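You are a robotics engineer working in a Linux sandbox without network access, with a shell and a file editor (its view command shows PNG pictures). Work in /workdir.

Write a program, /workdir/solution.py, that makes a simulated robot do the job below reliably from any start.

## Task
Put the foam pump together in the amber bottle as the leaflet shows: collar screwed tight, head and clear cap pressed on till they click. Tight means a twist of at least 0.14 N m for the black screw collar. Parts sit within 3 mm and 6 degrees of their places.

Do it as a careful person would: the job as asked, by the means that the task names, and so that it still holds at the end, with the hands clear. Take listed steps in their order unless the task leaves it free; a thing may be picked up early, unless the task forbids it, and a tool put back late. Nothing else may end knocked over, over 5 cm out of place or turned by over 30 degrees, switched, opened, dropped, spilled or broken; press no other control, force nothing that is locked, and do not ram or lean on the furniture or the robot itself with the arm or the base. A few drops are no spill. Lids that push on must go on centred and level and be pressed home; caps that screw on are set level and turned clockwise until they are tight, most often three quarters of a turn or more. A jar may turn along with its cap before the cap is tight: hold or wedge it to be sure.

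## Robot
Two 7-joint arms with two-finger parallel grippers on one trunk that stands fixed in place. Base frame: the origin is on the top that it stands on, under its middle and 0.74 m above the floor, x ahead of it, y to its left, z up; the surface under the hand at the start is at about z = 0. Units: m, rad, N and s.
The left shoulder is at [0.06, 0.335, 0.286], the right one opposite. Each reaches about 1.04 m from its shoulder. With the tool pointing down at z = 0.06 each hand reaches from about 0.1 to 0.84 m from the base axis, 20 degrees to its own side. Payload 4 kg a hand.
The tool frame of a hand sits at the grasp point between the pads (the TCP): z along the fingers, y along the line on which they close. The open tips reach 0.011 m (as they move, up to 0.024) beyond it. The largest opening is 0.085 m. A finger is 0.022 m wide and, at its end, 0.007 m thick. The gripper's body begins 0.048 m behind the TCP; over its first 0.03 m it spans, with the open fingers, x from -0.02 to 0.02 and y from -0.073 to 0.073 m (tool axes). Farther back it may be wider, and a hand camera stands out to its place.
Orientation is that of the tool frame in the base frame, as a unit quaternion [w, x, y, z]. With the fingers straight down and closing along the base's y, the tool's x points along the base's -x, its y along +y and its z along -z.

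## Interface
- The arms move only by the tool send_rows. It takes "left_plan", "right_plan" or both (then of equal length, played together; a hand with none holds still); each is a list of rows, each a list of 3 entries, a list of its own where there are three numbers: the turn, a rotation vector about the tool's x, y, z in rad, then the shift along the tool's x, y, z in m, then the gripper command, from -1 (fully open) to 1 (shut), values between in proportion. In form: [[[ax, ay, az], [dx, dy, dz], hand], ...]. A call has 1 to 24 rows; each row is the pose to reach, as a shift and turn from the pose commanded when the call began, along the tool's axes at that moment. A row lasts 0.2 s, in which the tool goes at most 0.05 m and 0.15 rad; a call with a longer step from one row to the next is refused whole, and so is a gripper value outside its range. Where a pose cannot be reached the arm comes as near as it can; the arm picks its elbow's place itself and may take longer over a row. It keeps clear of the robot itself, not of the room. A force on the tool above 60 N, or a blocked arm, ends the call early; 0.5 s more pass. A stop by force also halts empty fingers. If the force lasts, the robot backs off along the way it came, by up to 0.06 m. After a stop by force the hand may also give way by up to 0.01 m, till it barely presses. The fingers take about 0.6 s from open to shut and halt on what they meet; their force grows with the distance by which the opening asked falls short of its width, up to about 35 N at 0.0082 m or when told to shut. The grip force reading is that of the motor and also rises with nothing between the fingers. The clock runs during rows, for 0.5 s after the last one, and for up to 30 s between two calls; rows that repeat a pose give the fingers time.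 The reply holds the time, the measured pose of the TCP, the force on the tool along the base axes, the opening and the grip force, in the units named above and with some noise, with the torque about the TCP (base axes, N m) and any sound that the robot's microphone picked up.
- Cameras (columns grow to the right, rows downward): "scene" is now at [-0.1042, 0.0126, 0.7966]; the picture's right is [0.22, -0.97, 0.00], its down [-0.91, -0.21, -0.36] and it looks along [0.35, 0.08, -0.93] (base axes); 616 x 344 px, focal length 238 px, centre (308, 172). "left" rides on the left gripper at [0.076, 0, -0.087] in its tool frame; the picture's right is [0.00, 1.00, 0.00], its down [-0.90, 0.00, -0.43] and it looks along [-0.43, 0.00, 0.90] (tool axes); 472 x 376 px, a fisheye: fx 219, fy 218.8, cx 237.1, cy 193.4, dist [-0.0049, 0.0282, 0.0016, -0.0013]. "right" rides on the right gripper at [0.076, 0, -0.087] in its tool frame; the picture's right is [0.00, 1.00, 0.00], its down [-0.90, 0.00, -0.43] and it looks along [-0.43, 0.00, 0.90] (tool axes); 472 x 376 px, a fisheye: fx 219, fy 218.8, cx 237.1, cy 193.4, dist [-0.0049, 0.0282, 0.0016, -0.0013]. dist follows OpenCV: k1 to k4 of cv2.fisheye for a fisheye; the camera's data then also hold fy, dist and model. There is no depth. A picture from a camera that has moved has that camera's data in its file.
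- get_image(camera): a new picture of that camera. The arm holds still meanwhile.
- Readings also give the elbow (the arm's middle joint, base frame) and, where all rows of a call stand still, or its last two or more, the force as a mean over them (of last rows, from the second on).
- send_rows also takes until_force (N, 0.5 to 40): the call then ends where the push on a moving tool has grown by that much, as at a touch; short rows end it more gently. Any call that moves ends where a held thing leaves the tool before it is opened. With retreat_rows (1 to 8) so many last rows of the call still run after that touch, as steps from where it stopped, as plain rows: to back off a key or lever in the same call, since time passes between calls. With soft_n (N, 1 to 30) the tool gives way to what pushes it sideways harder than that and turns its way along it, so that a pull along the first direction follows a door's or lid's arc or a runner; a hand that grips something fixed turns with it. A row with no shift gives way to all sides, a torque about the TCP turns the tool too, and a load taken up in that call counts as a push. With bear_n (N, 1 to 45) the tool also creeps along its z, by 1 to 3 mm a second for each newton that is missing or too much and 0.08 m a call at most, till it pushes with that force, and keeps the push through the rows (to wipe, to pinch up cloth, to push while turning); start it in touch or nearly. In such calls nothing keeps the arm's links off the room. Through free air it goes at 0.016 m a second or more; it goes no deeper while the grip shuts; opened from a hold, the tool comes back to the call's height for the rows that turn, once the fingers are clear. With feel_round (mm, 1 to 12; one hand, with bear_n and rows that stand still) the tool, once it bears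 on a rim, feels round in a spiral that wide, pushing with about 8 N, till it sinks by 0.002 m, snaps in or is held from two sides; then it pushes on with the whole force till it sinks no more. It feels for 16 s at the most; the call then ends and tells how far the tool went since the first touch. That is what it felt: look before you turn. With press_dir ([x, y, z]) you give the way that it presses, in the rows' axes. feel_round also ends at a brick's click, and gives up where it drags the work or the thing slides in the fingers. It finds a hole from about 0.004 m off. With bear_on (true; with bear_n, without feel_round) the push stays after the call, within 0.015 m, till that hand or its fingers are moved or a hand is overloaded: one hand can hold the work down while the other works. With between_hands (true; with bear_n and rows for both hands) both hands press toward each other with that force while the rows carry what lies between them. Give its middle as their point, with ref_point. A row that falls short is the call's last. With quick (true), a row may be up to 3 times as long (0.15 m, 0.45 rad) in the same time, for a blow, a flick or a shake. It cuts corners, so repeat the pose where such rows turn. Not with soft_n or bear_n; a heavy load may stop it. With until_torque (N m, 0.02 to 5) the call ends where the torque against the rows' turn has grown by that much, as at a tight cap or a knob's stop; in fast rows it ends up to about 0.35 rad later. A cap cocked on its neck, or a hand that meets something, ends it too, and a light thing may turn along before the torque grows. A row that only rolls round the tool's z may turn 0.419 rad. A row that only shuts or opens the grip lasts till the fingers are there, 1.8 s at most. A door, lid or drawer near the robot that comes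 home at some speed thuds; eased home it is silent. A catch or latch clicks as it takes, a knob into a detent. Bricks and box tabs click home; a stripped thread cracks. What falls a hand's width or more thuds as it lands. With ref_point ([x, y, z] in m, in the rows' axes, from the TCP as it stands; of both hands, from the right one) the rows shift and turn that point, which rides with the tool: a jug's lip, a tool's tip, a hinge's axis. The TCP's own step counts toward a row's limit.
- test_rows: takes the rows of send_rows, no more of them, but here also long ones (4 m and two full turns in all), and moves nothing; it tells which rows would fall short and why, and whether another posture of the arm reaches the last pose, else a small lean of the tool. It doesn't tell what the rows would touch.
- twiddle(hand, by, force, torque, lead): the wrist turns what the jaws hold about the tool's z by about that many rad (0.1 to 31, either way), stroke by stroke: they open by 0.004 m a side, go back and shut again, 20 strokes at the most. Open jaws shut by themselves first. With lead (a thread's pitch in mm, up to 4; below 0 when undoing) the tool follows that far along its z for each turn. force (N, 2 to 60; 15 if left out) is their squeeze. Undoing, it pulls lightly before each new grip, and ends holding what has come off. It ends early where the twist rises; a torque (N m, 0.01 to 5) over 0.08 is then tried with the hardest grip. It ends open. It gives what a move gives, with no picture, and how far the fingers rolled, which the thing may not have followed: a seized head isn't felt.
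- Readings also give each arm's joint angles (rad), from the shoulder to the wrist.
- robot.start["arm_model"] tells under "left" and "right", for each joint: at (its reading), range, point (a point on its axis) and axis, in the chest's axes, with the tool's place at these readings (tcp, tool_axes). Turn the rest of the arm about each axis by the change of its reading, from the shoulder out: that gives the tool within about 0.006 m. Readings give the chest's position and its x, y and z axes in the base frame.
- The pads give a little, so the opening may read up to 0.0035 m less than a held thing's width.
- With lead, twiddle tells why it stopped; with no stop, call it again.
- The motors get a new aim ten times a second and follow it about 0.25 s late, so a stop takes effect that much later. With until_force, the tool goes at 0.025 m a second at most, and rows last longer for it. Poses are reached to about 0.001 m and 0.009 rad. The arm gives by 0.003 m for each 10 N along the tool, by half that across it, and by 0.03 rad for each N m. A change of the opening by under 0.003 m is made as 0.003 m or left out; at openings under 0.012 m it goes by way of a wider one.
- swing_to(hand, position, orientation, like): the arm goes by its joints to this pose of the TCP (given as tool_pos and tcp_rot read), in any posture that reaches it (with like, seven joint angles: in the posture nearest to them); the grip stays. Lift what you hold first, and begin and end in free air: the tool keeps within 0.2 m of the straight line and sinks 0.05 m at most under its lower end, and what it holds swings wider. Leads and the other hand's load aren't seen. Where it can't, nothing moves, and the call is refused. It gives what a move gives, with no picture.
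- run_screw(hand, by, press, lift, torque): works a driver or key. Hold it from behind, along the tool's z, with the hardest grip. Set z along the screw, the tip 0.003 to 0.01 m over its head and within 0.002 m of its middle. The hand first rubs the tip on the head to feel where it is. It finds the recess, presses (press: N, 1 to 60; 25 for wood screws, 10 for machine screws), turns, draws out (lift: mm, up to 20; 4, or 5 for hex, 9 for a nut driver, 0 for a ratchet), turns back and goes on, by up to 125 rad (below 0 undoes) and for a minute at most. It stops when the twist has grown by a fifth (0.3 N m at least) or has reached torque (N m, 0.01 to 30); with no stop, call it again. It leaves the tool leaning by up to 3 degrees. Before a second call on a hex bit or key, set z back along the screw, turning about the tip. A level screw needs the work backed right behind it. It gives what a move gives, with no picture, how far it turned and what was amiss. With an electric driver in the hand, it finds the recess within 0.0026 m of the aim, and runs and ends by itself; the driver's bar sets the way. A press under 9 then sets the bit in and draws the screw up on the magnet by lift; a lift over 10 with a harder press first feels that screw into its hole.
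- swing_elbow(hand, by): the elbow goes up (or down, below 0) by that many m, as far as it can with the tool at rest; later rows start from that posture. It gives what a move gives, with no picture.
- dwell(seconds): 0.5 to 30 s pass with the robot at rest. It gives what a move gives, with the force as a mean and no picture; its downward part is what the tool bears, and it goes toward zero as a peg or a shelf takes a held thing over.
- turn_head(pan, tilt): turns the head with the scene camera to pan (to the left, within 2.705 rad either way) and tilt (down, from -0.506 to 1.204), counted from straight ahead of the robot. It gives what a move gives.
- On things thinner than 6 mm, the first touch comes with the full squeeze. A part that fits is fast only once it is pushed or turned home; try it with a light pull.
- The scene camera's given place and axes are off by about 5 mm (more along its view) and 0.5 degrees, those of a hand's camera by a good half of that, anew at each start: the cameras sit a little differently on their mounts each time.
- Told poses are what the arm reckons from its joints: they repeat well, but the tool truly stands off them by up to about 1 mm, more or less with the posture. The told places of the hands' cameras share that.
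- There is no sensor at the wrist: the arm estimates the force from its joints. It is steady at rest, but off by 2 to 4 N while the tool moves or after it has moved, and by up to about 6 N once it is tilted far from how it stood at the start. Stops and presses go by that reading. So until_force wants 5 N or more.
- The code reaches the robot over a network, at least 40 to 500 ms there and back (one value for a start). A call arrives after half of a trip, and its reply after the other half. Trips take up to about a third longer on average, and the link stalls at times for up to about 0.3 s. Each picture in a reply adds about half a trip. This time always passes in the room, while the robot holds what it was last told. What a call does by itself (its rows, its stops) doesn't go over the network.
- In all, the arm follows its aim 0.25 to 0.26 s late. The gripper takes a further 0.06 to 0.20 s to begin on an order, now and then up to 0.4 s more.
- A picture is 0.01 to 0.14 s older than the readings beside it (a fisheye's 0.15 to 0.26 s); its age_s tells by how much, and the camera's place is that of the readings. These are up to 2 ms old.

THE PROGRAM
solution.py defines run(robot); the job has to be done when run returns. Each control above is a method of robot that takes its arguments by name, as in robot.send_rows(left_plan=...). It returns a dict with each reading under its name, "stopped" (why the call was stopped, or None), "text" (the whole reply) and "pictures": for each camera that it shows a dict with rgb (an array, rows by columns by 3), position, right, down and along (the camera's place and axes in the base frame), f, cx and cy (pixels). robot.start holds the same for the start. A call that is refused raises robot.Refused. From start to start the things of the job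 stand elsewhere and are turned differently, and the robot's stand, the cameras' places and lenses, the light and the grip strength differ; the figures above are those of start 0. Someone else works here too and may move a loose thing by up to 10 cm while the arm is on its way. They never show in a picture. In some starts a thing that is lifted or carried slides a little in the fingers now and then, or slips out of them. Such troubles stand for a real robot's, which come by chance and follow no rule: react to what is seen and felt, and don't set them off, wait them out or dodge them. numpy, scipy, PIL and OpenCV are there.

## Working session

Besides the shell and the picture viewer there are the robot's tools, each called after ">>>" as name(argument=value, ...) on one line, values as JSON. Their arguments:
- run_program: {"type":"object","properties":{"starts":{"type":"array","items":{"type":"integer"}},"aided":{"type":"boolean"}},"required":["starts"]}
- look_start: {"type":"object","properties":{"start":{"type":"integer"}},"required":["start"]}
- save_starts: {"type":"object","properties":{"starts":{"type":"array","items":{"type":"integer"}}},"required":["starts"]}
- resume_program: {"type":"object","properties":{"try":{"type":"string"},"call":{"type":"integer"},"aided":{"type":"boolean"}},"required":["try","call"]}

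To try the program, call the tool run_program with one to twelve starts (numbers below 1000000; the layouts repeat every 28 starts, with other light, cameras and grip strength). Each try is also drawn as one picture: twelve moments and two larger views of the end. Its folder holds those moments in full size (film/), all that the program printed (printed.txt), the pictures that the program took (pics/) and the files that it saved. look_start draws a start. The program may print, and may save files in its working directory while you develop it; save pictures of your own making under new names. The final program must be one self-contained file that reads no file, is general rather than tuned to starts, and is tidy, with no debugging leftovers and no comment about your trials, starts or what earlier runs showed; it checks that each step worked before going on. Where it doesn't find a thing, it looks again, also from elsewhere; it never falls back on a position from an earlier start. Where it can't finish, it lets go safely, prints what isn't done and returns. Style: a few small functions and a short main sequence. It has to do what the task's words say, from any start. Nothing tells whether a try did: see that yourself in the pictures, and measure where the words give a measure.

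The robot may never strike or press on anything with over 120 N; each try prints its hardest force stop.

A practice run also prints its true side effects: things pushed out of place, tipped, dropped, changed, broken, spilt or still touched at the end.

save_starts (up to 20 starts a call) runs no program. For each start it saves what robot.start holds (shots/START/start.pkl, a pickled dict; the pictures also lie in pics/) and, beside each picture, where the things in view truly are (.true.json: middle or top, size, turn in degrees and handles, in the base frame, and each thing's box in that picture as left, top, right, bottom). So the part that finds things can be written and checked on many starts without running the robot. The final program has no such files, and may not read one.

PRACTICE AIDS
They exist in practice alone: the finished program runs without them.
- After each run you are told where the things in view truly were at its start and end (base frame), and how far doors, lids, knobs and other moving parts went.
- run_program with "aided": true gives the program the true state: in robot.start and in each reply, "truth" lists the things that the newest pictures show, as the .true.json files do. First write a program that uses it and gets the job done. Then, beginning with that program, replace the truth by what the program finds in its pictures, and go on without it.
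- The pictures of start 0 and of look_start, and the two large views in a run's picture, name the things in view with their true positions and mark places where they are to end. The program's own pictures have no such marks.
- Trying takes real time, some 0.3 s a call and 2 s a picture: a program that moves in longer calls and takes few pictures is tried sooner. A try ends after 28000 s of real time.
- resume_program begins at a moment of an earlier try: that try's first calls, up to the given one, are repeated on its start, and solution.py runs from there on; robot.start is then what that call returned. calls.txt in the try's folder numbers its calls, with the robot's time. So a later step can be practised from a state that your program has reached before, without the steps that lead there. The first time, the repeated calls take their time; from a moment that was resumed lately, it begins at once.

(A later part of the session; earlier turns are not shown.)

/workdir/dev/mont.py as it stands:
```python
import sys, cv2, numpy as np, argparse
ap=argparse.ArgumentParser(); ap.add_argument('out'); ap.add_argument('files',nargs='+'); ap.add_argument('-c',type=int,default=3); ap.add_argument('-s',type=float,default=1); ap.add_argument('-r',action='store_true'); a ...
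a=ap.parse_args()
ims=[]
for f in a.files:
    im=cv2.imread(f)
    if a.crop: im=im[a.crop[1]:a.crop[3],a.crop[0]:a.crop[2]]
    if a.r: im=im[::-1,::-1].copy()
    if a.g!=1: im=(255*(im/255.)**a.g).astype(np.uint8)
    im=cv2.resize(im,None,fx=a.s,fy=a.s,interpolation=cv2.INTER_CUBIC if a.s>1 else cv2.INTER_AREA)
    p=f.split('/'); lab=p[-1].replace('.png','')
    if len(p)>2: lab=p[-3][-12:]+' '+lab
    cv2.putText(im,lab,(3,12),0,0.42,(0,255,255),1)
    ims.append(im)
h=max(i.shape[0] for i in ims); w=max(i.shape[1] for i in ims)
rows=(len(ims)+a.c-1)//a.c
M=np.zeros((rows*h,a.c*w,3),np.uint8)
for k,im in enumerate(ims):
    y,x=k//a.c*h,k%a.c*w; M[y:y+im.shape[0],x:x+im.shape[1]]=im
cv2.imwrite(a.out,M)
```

```bash
cd /workdir; cat src/g_watch.py
```

```text
# ---------------------------------------------------------------- keeping track of the things

CONVINCING = {TOP: 0.3, LEAFLET: 0.3, BOARD: 0.08, HEAD: 0.06}
SURE = {BOTTLE: 80, SEAL: 100, BARREL: 80, SPRING: 22, PISTON: 60, COLLAR: 120, GAUZE: 14, HEAD: 60, CAP: 50}      # scores from close by
PADS_IN_CAMERA = np.array([0, 0.034, 0.104])
SEATED = {SEAL: 0.28, BARREL: 0.21, SPRING: 0.25, PISTON: 0.23, COLLAR: 0.13, GAUZE: 0.15, HEAD: 0.15, CAP: 0.12}


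def convincing(thing, find):
    return find.quality > CONVINCING.get(thing, 0.1)


def calibrate(arm, picture):
    """Find how the hand's camera sits on its mount from where it sees the open fingers."""
    view = View(picture, np.zeros((0, 4))).within(arm.tool)
    pads = fit([Match(PADS, view, [])], np.eye(4), [0.003, 0.003, 0.003, 0, 0, 0.004], blurs=(BLURS[0], *BLURS))
    arm.camera_error = inv(view.frame) @ inv(pads.place) @ view.frame


def picture_of(bench, camera):
    return bench.robot.get_image(camera=camera)["pictures"][camera]


def view_of(bench, picture, arm=None, loaded=True):
    return View(picture, np.vstack([own.balls(loaded) for own in bench.arms]), arm)


def glance(bench, arm):
    return view_of(bench, picture_of(bench, arm.side), arm)


def look(bench, point, span, count, views=(), leans=(0, 0.6), arms=()):
    """Views of a point from several sides, added to those at hand; an arm that holds something does the looking itself."""
    views = list(views)

    def alike(way):
        return 5 * sum(max(0, 0.55 - norm(unit(view.eye - point) - way)) for view in views)
    for _ in range(count):
        plan = bench.plan_look(point, span, leans, arms or [arm for arm in bench.arms if arm.part] or bench.arms, alike)
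        if plan:
            with suppress(Trouble):
                bench.send(*plan[1:])
                views.append(glance(bench, plan[1]))
    require(views, "no hand can get a sight of the place")
    return views


def matches_of(bench, thing, views, place, screens=[]):
    """The thing as it would show among the others, at about this place or in the open."""
    others, shape = MAST[:3] + ARM_BASES + bench.things(thing) + screens, assembly(bench) if thing is BOTTLE else thing
    return [Match(shape, view, others, nearby(others, middle_of(thing, place), 0.04 * (thing is not BOARD))) for view in views]


def assembly(bench):
    """The bottle with what shows of the parts in it, as one thing."""
    frames = [(pose(height * Z), part) for part, height in bench.fitted.items() if part is not SPRING]
    return replace(BOTTLE, solids=BOTTLE.solids + [solid for frame, part in frames for solid in moved(frame, part.solids)],
                   holes=[hole for frame, part in frames[-1:] for hole in moved(frame, part.holes)])


def ground_of(bench):
    return moved(bench.table[0], TOP.solids) + (moved(bench.places[BOARD], BOARD.solids) if BOARD in bench.places else [])


def scan_room(bench):
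    """Find the table, the leaflet, the board and roughly the bottle with the head's camera, and with more views where it takes them."""
    views = [view_of(bench, bench.robot.start["pictures"][arm.side], arm) for arm in bench.arms]
    places, others = {}, MAST[:3] + ARM_BASES
    for pans, tilt in (((-0.9, 0.9, 0), 1.2), ((-1.6, -0.45, 0.45), 1.0), ((-1.2, 1.3, 0), 0.8)):
        for pan in pans:
            bench.robot.turn_head(pan=pan, tilt=tilt)
            views.insert(0, view_of(bench, picture_of(bench, "scene")))
        for thing in (thing for thing in (TOP, LEAFLET, BOARD, BOTTLE) if thing not in places):
            matches = [Match(thing, view, others) for view in (views if thing is LEAFLET else views[:-2])]
            ground = moved(places[TOP], TOP.solids) if TOP in places else TABLE
            find = search(matches, 0.2 * X, 0.8, ground, count=2 if thing is TOP else 5, blurs=BLURS[:2])
            if convincing(thing, find):
                places[thing] = find.place
                others = others + moved(find.place, {TOP: [], LEAFLET: EASEL}.get(thing, thing.solids))
        if len(places) == 4:
            bench.furnish(places.pop(TOP))
            bench.places = places
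            return
    raise Trouble("the table, the leaflet, the board and the bottle are not all in sight")


def refit(bench, thing, views, shift=0.003):
    """Refit the board or the leaflet, either way round, and seek it anew if it is not where it was; what stands on it goes with it."""
    last = bench.places[thing]
    matches = matches_of(bench, thing, views, last)
    find = fit(matches, last, freedom(thing, shift, 3 * shift), blurs=(BLURS[0], *BLURS))
    if shift > 0.005 or not convincing(thing, find) and find.length > 300:
        start = find if convincing(thing, find) else search(matches, last[:3, 3], 0.15, TABLE)
        find = best_finds([fit(matches, start.place @ turn(Z, yaw), freedom(thing, 0.004, 0.01)) for yaw in (0, np.pi)], 1)[0]
    if convincing(thing, find) and find.length > 300:
        for other, place in bench.places.items():
            if other is thing or distance(bench.whereabouts(other), moved(last, thing.solids)) < MM:
                bench.places[other] = find.place @ inv(last) @ place


def spot(bench, thing, views, centre, radius):
    """Seek the bottle or a part in these views, on its station and on the ground within a circle; give the find if it convinces."""
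    ground, station = ground_of(bench), bench.station(thing) if thing in PARTS else pose(Z)
    matches = matches_of(bench, thing, views, station)
    find = search(matches, centre, radius, ground, count=3)
    find.place = rested(thing, find.place, ground)
    whole = sum(Match(match.thing, match.view, []).outline(find.place, 0)[1].sum() for match in matches)
    find.length = max(find.length, 0.6 * whole)      # a find that is mostly hidden proves little
    home = fit(matches, station, freedom(BOARD, 0.7 * MM, 0), blurs=BLURS[1:], rounds=3)
    find = home if home.score > 0.85 * find.score else find
    return find if convincing(thing, find) else None


def straighten(bench, views):
    """Turn each hand's camera about the pads, which leave that open, till all views agree on the board."""
    matches, used = matches_of(bench, BOARD, views, bench.places[BOARD]), [view.arm for view in views]
    spread = np.hstack([freedom(BOARD, 0.002, 0.01)] + [np.array([0, 0, 0, 0.01, 0.01, 0.004]) * (arm in used) for arm in bench.arms])
    for blur, share in zip((*BLURS, 0.0), (1, 0.5, 0.2, 0.1)):
        board = bench.places[BOARD]
        outlines = [match.outline(board, blur) for match in matches]

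        def unpack(changes):
            turns = {arm: nudge(changes[..., k:k + 6], PADS_IN_CAMERA) for arm, k in zip(bench.arms, (6, 12))}
            return nudge(changes[..., :6], board[:3, 3]) @ board, turns

        def rate(changes):
            places, turns = unpack(changes)
            return sum(match.rate(outline, view.frame @ inv(view.frame @ turns[view.arm]) @ places, blur)
                       for view, match, outline in zip(views, matches, outlines))
        bench.places[BOARD], turns = unpack(climb(rate, share * spread, rounds=10))
        for arm in bench.arms:
            arm.camera_error = arm.camera_error @ turns[arm]
        for view in views:
            view.frame = view.frame @ turns[view.arm]


def survey(bench):
    """Find the board, the bottle and the parts from above, keeping clear of where they may stand."""
    board, known, tube, views = bench.places[BOARD], bench.room, MM * np.r_[STATIONS[BARREL][:2], 0], []
    bench.room = known + [block(board, [0.6, 0.4, 0.14])] + moved(board, [rod(side * tube, side * tube + 0.135 * Z, 0.022) for side in (1, -1)])
    for arm, x in itertools.product(bench.arms, (0.15, 0.05, -0.05, -0.15)):
        with suppress(Trouble):
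            views = look(bench, (board @ [x, 0, 0.03, 1])[:3], 0.27, 1, views, arms=[arm])
    bench.room = known
    require(views, "neither hand can get a sight of the board")
    refit(bench, BOARD, views, 0.008)
    straighten(bench, views)
    refit(bench, LEAFLET, views, 0.008)
    for thing in (BOTTLE, SEAL, GAUZE, COLLAR, PISTON, BARREL, HEAD, CAP, SPRING):
        find = spot(bench, thing, views, board[:3, 3], 0.35)
        if find:
            bench.places[thing] = find.place


def hints(bench, thing):
    """Circles in which to seek a thing: where it was last seen, then wherever on the table it seems to show from farther off."""
    centre = bench.whereabouts(thing)
    yield centre, 0.13
    grid = carry(bench.table[0], np.array(list(itertools.product((-0.27, 0, 0.27), np.linspace(-0.48, 0.48, 5), [0]))))
    for point in grid[np.argsort(norm(grid - centre, axis=1))]:
        with suppress(Trouble):
            find = spot(bench, thing, look(bench, point, 0.3, 2), point, 0.21)
            if find:
                yield middle_of(thing, find.place) * [1, 1, 0], 0.04


def locate(bench, thing):
    """Find the bottle or a part from close by; from straight above, the spring can't be told from its socket."""
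    height, leans = (0.09 if thing is BOTTLE else 0.03) * Z, (0.45, 0.75) if thing is SPRING else (0, 0.6)
    for centre, radius in hints(bench, thing):
        with suppress(Trouble):
            views = look(bench, centre + height, 0.2, 2, leans=leans)
            refit(bench, BOARD, views)
            refit(bench, LEAFLET, views + [view_of(bench, picture_of(bench, "scene"))])
            find = spot(bench, thing, views, centre, radius)
            if find and find.score > SURE[thing]:
                bench.places[thing] = find.place
                return
    raise Trouble(f"the {thing.name} is nowhere to be seen")


def confirm(bench, thing, views, screens=[]):
    """Correct the place of a thing along the ground from fresh views, as far as they show it; it must not have gone."""
    place, doubt = bench.places[thing], 0.0004 if thing is SPRING else 0.002      # the spring's outline is too vague to go by
    find = triangulate(matches_of(bench, thing, views, place, screens), place, [doubt, doubt, 0.001 if views[1:] else 0.0004])
    if find.length > 60:
        require(convincing(thing, find), f"the {thing.name} is no longer where it was")
        line_up(views, find)
        level = (place - find.place)[2, 3]
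        line_up(views, replace(find, misses=[-level * Z] * len(views)))
        bench.places[thing] = lifted(find.place, level)


def watchers(bench, arm):
    """The arms that see a part held over the bottle: the one that holds it, and the other if it can easily get to look from the side."""
    helper, point = bench.other(arm), (bench.places[BOTTLE] @ [0, 0, top_of(bench.stack()) + 0.02, 1])[:3]
    swept = np.vstack(carry(pose(np.outer([0, 0.5, 1], -bench.hover_height(arm.part) * Z)), arm.balls())) * [1, 1, 1, 1.4]
    for _ in range(3):
        plan = bench.plan_look(point, 0.24, (0.9, 1.4), [helper], lambda way: 2 - 2 * abs(way @ arm.tool[:3, 1]), swept)
        way = plan and bench.way(helper, plan[2], [0.025], 15)
        with suppress(Trouble):
            if way and all(map(helper.swing, way)):
                return [helper, arm]
    return [arm]


def check_hold(bench, arm, views):
    """Correct how the part sits between the fingers, and line the views up on it."""
    close = fingers(arm.width) + moved(inv(arm.tool) @ bench.places[BOTTLE], bench.stack())
    matches = [Match(arm.part, view.within(arm.tool), [], close) for view in views]
    doubt = [MM, 0.3 * MM + abs(arm.width - arm.grasp.band.width) / 2, MM]
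    find = triangulate(matches, inv(arm.grasp.tool), doubt)
    slid = best_finds([fit(matches, find.place, [0.004, 0, 0.004, 0, 0.12, 0], blurs=(BLURS[1], *BLURS[1:])) for _ in range(3)], 1)[0]
    slid = triangulate(matches, slid.place, doubt)
    if slid.score > 1.5 * find.score + 10:
        find = slid
    if convincing(arm.part, find):
        arm.grasp.tool = inv(find.place)
        line_up(views, find)
    for view in views:
        view.within(inv(arm.tool))


def spot_fitted(bench, part, views):
    """The best find of a part at the top of the stack, seated or cocked."""
    guess = lifted(bench.places[BOTTLE], bench.fitted[part])
    below = moved(bench.places[BOTTLE], bench.stack()[:-len(part.solids)])
    matches = [Match(part, view, MAST[:3] + ARM_BASES + bench.things(BOTTLE), below) for view in views]
    starts = [guess @ turn(Z, yaw) for yaw in around(8 if part is HEAD else 1)]
    finds = [fit(matches, start, [MM, MM, 0.002, 0.02, 0.02, 0.3 * (part is HEAD)], blurs=BLURS[1:]) for start in starts]
    if best_finds(finds, 1)[0].quality < 0.15:
        finds += [fit(matches, lifted(guess, rise), [0.003, 0.003, 0.004, 0.15, 0.15, 0.1], blurs=(BLURS[1], *BLURS[1:])) for rise in np.arange(0, 0.03, 0.004)]
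    return best_finds(finds, 1)[0]


def spring_shows(bench, views):
    """Whether the spring's end is seen from above in the barrel, whose empty bore is far darker than its rim."""
    def brightness(view, radius, height):
        ring = carry(bench.places[BOTTLE], radius * heading(around(24)) + height * Z)
        return sample(view.hues, view.pixels(ring)[None])[..., 2].mean()
    return np.mean([brightness(view, 0.0035, 0.118) - brightness(view, 0.013, 0.128) for view in views]) > -1.25


def inspect(bench, part):
    """Make sure from two sides, in doubt from two more, that a part sits in the bottle; tell how far above its seat."""
    views, leans = [], (0.05, 0.25) if part is SPRING else (0.4, 0.9)
    bench.fitted.setdefault(part, part.seat + part.proud)
    bench.places.pop(part, None)
    for _ in range(2):
        views = look(bench, bench.places[BOTTLE][:3, 3] + (part.seat + part.height - 0.02) * Z, 0.18, 2, views, leans)
        confirm(bench, BOTTLE, views)
        find = spot_fitted(bench, part, views)
        top = (inv(bench.places[BOTTLE]) @ find.place @ [0, 0, part.height, 1])[:3] - (part.seat + part.height) * Z
        there = find.quality > SEATED[part] and top[2] > -0.005
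        sits = norm(top[:2]) < 0.004 and top[2] < part.proud + 0.004 and find.place[2, 2] > 0.98
        if spring_shows(bench, views) if part is SPRING else there and sits:
            return top[2]
    del bench.fitted[part]
    bench.clues[part] = bench.places[BOTTLE][:3, 3]
    if there:
        bench.places[part] = find.place
    raise Trouble("it is not in its place")
```

```bash
cd /workdir; cat src/h_task.py; cat dev/dry.py; cat dev/par.sh; cat dev/exp18.py
```

```text
# ---------------------------------------------------------------- handling the parts

FIRM = 45.0
SHORT_OF_SEAT = 0.0025
TIGHT = 0.3
PITCH = 0.003
PECKS = np.vstack([np.zeros(3), 1.3 * MM * heading(around(6)), 2.6 * MM * heading(around(12))])


def arrive(bench, arm, q, thing, tool):
    """Bring an arm near a thing and look; the tool pose follows the thing to where it now shows."""
    last = bench.places[thing]
    bench.go(arm, q)
    confirm(bench, thing, [glance(bench, arm)])
    return bench.places[thing] @ inv(last) @ tool


def pick(bench, part, arm, grasp, q):
    """Take a part and lift it free."""
    arm.grip(grasp.opening)
    bench.park(bench.other(arm))
    tool = arrive(bench, arm, q, part, bench.places[part] @ grasp.tool)
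    arm.move(approach(tool))
    if part is SEAL and not arm.move(lifted(tool, -0.01), 0.003, TOUCH) and arm.tool[2, 3] < tool[2, 3] - MM:
        deeper = arm.aim[2, 3] + 0.7 * MM - tool[2, 3]      # just clear of what lies inside the ring
        tool, grasp.tool = lifted(tool, deeper), lifted(grasp.tool, deeper)
    arm.move(tool, 0.004) if part is SEAL else arm.ease(tool)
    arm.grasp = grasp
    if norm(arm.tool[:3, 3] - tool[:3, 3]) < 0.002:
        arm.grip(grasp.band.width - grasp.band.squeeze)
    if not (arm.holding() and arm.width < grasp.band.width + 0.003):
        arm.grip(grasp.opening)
        arm.move(approach(tool))
        raise Trouble("the fingers did not get hold of it")
    arm.part, rise = part, bench.lift(part)
    del bench.places[part]
    arm.move(lifted(arm.aim, rise), 0.008)


def let_go(arm):
    """Open the fingers and draw them back along themselves."""
    arm.part = None
    arm.grip(arm.grasp.opening)
    arm.move(arm.aim @ pose(-0.045 * Z), 0.008)


def set_down(bench, arm, stances=(True, False)):
    """Put what the arm holds on a free place on the table, standing if it can, else lying."""
    plan = next(filter(None, (bench.plan_set_down(arm, arm.part, arm.grasp, standing) for standing in stances)), None)
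    require(plan, "there is no way to set it down")
    bench.send(arm, plan[1])
    arm.move(lifted(plan[2] @ arm.grasp.tool, -MM), 0.003, TOUCH)
    bench.places[arm.part] = plan[2]
    let_go(arm)


def fetch(bench, part):
    """The arm that holds the part so that it can go in; a part that lies awkwardly is first set down in a better way."""
    for _ in range(3):
        if not (part in bench.places and bench.on_bottle(part)):
            locate(bench, part)
        plan = bench.plan_direct(part)
        if plan:
            pick(bench, part, *plan[1:])
            return plan[1]
        plan, standing = next(((plan, standing) for standing in (True, False) for plan in [bench.plan_shift(part, standing)] if plan), (None, None))
        require(plan, "neither hand can get at it")
        pick(bench, part, *plan[1:])
        set_down(bench, plan[1], [standing])
    raise Trouble("it keeps lying awkwardly")


def feel_in(arm, tool, pecks):
    """Lower the held part till the tool is at this pose; where it is stopped, lift it a little and try beside. Tell how short it stays."""
    centre, least, peck, height = np.zeros(3), np.inf, 0, arm.aim[2, 3] - tool[2, 3]
    while peck < pecks:
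        aim = pose(centre + PECKS[peck]) @ tool
        arm.move(lifted(aim, height))
        arm.move(lifted(aim, -0.002), 0.003, 2 * TOUCH if arm.part is HEAD else TOUCH)
        short = arm.tool[2, 3] - tool[2, 3]
        if short < SHORT_OF_SEAT:
            break
        if short < least - 0.002:
            centre, least, peck = centre + PECKS[peck], short, 0
        peck, height = peck + 1, short + 0.002
        arm.move(lifted(aim, height))
    return short


def turn_toward(frame, other):
    """The turn about its z that brings a frame nearest to another."""
    axes = frame[:3, :3].T @ other[:3, :3]
    return np.arctan2(axes[1, 0] - axes[0, 1], axes[0, 0] + axes[1, 1])


def release_pose(bench, arm, lookers):
    """The tool's pose for letting go of the held part, from fresh views of it and of the bottle."""
    part, views = arm.part, [view_of(bench, picture_of(bench, own.side), own, loaded=False) for own in lookers]
    check_hold(bench, arm, views)
    confirm(bench, BOTTLE, views, moved(arm.tool @ inv(arm.grasp.tool), part.solids))
    seat = lifted(bench.places[BOTTLE], part.seat) @ turn(Z, turn_toward(bench.places[BOTTLE], arm.aim @ inv(arm.grasp.tool)))
    above = release_height(part, arm.grasp.band.width, arm.grasp.tool, bench.stack(), 0)
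    return lifted(seat @ arm.grasp.tool, part.proud + min(above, part.drop))


def lower(bench, arm):
    """Bring the held part down into its place, looking again each time that it is held up."""
    lookers, hover = watchers(bench, arm), arm.aim[2, 3]
    tool = release_pose(bench, arm, lookers)
    for pecks in (1, 7, len(PECKS)):
        if pecks > 1:
            with suppress(Trouble):
                tool = release_pose(bench, arm, lookers)
        short = feel_in(arm, tool, pecks)
        if short < SHORT_OF_SEAT:
            return
    if short > 0.008:      # any deeper, it might take along what it is stuck on
        arm.move(lifted(arm.aim, hover - arm.aim[2, 3]), 0.008)
        raise Trouble("it does not go in")


def put(bench, arm):
    """Carry the held part over the bottle, feel it into its place and let go; if it slips there, it may be in all the same."""
    part, plan = arm.part, bench.plan_put(arm, arm.part, arm.grasp)
    require(plan, "the hand can't bring it to the bottle")
    bench.send(arm, plan[1])
    arm.clicked = bench.other(arm).clicked = False
    try:
        lower(bench, arm)
    except Trouble:
        if arm.part:
            raise
    if arm.part is SEAL:      # sliding deeper frees the inner finger if the ring clings to it
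        arm.part = None
        arm.grip(0.0135)
        arm.move(lifted(arm.tool, -0.015), 0.002, 30)
    let_go(arm)
    bench.fitted[part] = part.seat + part.proud


def grip_height(bench):
    return bench.fitted[COLLAR] + 0.009 + tip_reach(0.047)


def screw_tight(bench):
    """Hold the bottle with one hand and turn the collar with the other until it resists."""
    plan = bench.plan_hold(grip_height(bench))
    require(plan, "neither hand can hold the bottle")
    _, holder, q, tool = plan
    holder.grip(OPEN)
    bench.park(bench.other(holder))
    tool = arrive(bench, holder, q, BOTTLE, tool)
    holder.move(approach(tool))
    try:
        require(holder.ease(tool), "the hand met something on its way to the bottle")
        holder.grip(0.047)
        require(0.052 < holder.width < 0.06, "the fingers missed the bottle")
        require(any(twist_collar(bench, bench.other(holder)) for _ in range(5)), "it does not get tight")
    finally:
        holder.grip(OPEN)
        holder.move(approach(tool), 0.008)


def twist_collar(bench, arm):
    """Turn the collar on by one series of strokes; tell whether it got tight."""
    plan = bench.plan_above(arm, grip_height(bench), bench.other(arm).balls())
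    require(plan, "the hand can't get above the collar")
    arm.grip(0.07)
    tool = arrive(bench, arm, plan[2], BOTTLE, plan[3])
    arm.move(lifted(tool, 0.04))
    try:
        require(arm.ease(tool), "the hand met something on its way to the collar")
        arm.read(bench.robot.twiddle(hand=arm.side, by=20, force=20, torque=TIGHT, lead=PITCH / MM))
        bench.fitted[COLLAR] = max(COLLAR.seat, bench.fitted[COLLAR] - PITCH * arm.reply["fingers rolled"] / (2 * np.pi))
        return "torque asked for" in str(arm.reply["stopped"])
    finally:
        arm.grip(0.07)
        arm.move(lifted(arm.aim, 0.05), 0.008)


def press_home(bench, part):
    """Press on the top of a part with the closed fingers until it clicks, keeping the tips from straying as the arm gives."""
    plan = best_of((bench.plan_above(arm, part.seat + part.height + tip_reach(0)) for arm in bench.arms), 2)
    require(plan, "neither hand can get above it")
    _, arm, q, tool = plan
    arm.grip(0)
    bench.park(bench.other(arm))
    tool = arrive(bench, arm, q, BOTTLE, tool)
    arm.move(lifted(tool, 0.015))
    way, unloaded = [arm.aim], arm.force[2]
    while len(way) < 25 and not bench.clicked() and arm.force[2] - unloaded < FIRM:
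        stray = ((arm.tool - tool) @ [0, 0, tip_reach(0), 1])[:3] * [1, 1, 0]
        way.append(pose(-1.3 * stray * (arm.force[2] - unloaded > 3) - 0.002 * Z) @ arm.aim)
        arm.move(way[-1])
    arm.move(way[0], 0.004)
    arm.move(lifted(tool, 0.04))


def recover(bench, part, afresh):
    """Take stock after a trouble: find the bottle again and see whether the part has stayed on it; to start afresh, set it down."""
    locate(bench, BOTTLE)
    if bench.holder() and afresh:
        set_down(bench, bench.holder())
    if bench.on_bottle(part):
        with suppress(Trouble):
            inspect(bench, part)


def add(bench, part):
    """Get one part into its place and make it fast, starting over where a step fails."""
    for attempt in range(8):
        try:
            if attempt:
                recover(bench, part, attempt % 2 == 0)
            if part not in bench.fitted:
                put(bench, bench.holder() or fetch(bench, part))
                inspect(bench, part)
            if part.proud:
                screw_tight(bench) if part is COLLAR else press_home(bench, part)
                bench.fitted[part] = part.seat
                require(inspect(bench, part) < 0.003, "it is not home")
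            return
        except Trouble as trouble:
            print(f"{part.name}: {trouble}")
    raise Trouble(f"gave up on the {part.name}")


def withdraw(bench):
    """Let go of everything and take both hands away."""
    for arm in bench.arms:
        with suppress(Trouble):
            if arm.part:
                set_down(bench, arm)
        with suppress(Trouble):
            if arm in bench.parking:
                bench.park(arm)


def run(robot):
    bench, missing = Bench(robot), list(PARTS)
    try:
        for arm in bench.arms:
            calibrate(arm, robot.start["pictures"][arm.side])
        scan_room(bench)
        for arm in bench.arms:
            bench.choose_parking(arm)
        survey(bench)
        while missing:
            add(bench, missing[0])
            del missing[0]
    except Trouble as trouble:
        print(trouble)
    withdraw(bench)
    print("Not done: " + ", ".join(part.name for part in missing) if missing else "The pump is put together.")
"""Planning dry run of whole layouts."""
import sys, pickle, time, json, glob
sys.path.insert(0,'/workdir/dev')
from truth import truth
exec(''.join(open(f).read() for f in sorted(glob.glob('/workdir/src/[a-f]_*.py')))+open('/workdir/dev/aid.py').read())
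class R: pass
def mk(n):
    r=R(); r.start=pickle.load(open(f'/workdir/shots/{n}/start.pkl','rb')); b=Bench(r); T=truth(n)
    b.places={NAMES[k]:v for k,v in pickle.load(open(f'/workdir/dev/found/found{n}.pkl','rb'))[0].items()}
    b.places[LEAFLET]=true_pose(T[LEAFLET.name])
    for p in PARTS:
        b.places.setdefault(p,b.station(p))
        if norm((b.places[p]-b.station(p))[:3,3])<.005 and b.places[p][2,2]>.99: b.places[p]=b.station(p)
    true_room(b,b.places[BOARD])
    for a in b.arms: b.choose_parking(a)
    return b
def put_at(a,q): a.q=q; a.tool=a.aim=a.chain.forward(q[None])[0][0]
def trip(b,a,q):
    for m in (0.025,0.018,0.012,0.008):
        w=b.way(a,q,[m])
        if w: put_at(a,q); return '' if m==.025 else '(m%d)'%(1000*m)
    put_at(a,q); return '(NOWAY)'
def to(a,tool): put_at(a,a.chain.follow(a.q[None],tool)[0][0])
def send(b,a,q):
    o=b.other(a); return ('' if b.parked(o) else trip(b,o,b.parking[o]))+trip(b,a,q)
def take(b,part,p):
    c,a,g,q=p; a.width=g.opening; s=send(b,a,q); T=b.places[part]@g.tool; to(a,T); to(a,lifted(T,b.lift(part))); a.part,a.grasp,a.width=part,g,g.band.width; del b.places[part]
    return '%s%.0f g%.1f op%.0f'%(a.side[0],1000*g.band.width,g.cost,500*(g.opening-g.band.width))+s
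if __name__=='__main__':
  for n in map(int,sys.argv[1:]):
    t0=time.time(); b=mk(n); out=[''.join(trip(b,a,b.parking[a]) for a in b.arms)]
    for part in PARTS:
        s=SHORT=part.name.split()[-1][:4]+':'
        for k in range(3):
            p=b.plan_direct(part)
            if p: break
            p,st=next(((p,st) for st in (True,False) for p in [b.plan_shift(part,st)] if p),(None,None))
            if not p: s+='NOPLAN'; break
            s+=take(b,part,p); a=p[1]; d=b.plan_set_down(a,part,p[2],st)
            if not d: s+='NOSET'; a.part=None; p=None; break
            s+=send(b,a,d[1])+(' stand ' if st else ' lie '); b.places[part]=d[2]; a.part=None; p=None
        if p:
            s+=take(b,part,p); a=p[1]; d=b.plan_put(a,part,p[2]); s+=send(b,a,d[1]) if d else 'NOPUT'; a.part=None
        b.places.pop(part,None); b.fitted[part]=part.seat+part.proud
        if part is COLLAR:
            h=b.fitted[part]+.009+tip_reach(.047); p=b.plan_hold(h)
            if not p: s+=' NOHOLD'
            else:
                a=p[1]; a.width=OPEN; s+=' hold '+a.side[0]+send(b,a,p[2]); to(a,p[3]); o=b.other(a); d=b.plan_above(o,h,a.balls()); o.width=.07
                s+=trip(b,o,d[2]) if d else 'NOABOVE'; put_at(a,p[2]); s+=trip(b,o,b.parking[o])
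        elif part.proud:
            p=best_of((b.plan_above(a,part.seat+part.height+tip_reach(0)) for a in b.arms),2); s+=(send(b,p[1],p[2]) if p else ' NOPRESS')
        b.fitted[part]=part.seat; out.append(s)
    print(n,'%.0fs'%(time.time()-t0),' | '.join(out),flush=True)
#!/bin/bash
# dev/par.sh script [starts...]
export OMP_NUM_THREADS=1 OPENBLAS_NUM_THREADS=1; s=$1; shift; a=(${@:-$(seq 0 27)}); e=(); o=()
for i in "${!a[@]}"; do if ((i%2)); then o+=(${a[i]}); else e+=(${a[i]}); fi; done
python3 $s ${e[@]} > /tmp/a.txt & python3 $s ${o[@]} > /tmp/b.txt; wait; sort -s -n -k1,1 /tmp/a.txt /tmp/b.txt

def run(robot):
    import pickle
    b = Bench(robot); a = b.arms[1]; pics = []
    robot.turn_head(pan=0, tilt=1.2)
    for eye in ([0.2, -0.2, 0.55], [0.02, -0.33, 0.6], [0.3, -0.05, 0.6]):
        eye = np.array(eye); z = unit(np.array([-0.11, 0, 0.72]) - eye); best = None
        for roll in around(12):
            x = unit(np.cross(z, Z)); frame = pose(eye, np.column_stack([x, np.cross(z, x), z])) @ turn(Z, roll) @ turn(Y, 0.44) @ pose(-CAMERA_PLACE)
            p = b.reach(a, [frame], b.solids() + [block(pose([0, 0, .15]), [2, 2, .3])][:0], b.other(a).balls())
            if p and (best is None or p[0] < best[0]): best = p
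        print(eye, best)
        if best:
            b.room = TABLE + [block(pose([.45, .2, .14]), [.4, .7, .28]), block(pose([.2, 0, .07]), [.3, .7, .14]), block(pose([1.23, 0, 0]), [1, 6, 6]), block(pose([1.03, 0, 1.645]), [1, 6, 2])]
            try: b.go(a, best[1]); pics.append(picture_of(b, 'right'))
            except Trouble as e: print(e)
    pickle.dump(pics, open('head.pkl', 'wb'))
```

```bash
cd /workdir; python3 dev/mont.py /tmp/m.png runs/063_start19/pics/006_right.png runs/063_start19/pics/013_right.png runs/063_start19/pics/022_right.png -c 3 -s 1.3; cat runs/063_start19/printed.txt | head
```

```text
[ 0.2  -0.2   0.55] (np.float64(0.20964703328120032), array([-0.98790928,  0.75634791, -1.89169175,  1.74547239, -0.85545603,
        1.63239015, -1.65742184]))
[ 0.02 -0.33  0.6 ] (np.float64(0.5497165984928969), array([-0.66828526,  0.70667609,  2.267884  ,  1.98301314,  1.14573483,
        1.68078733,  2.62621216]))
[ 0.3  -0.05  0.6 ] (np.float64(0.4755827899078195), array([-0.27478221,  0.9100642 , -1.27366968,  1.93731831, -1.26119429,
        1.66091246,  1.42444503]))
```

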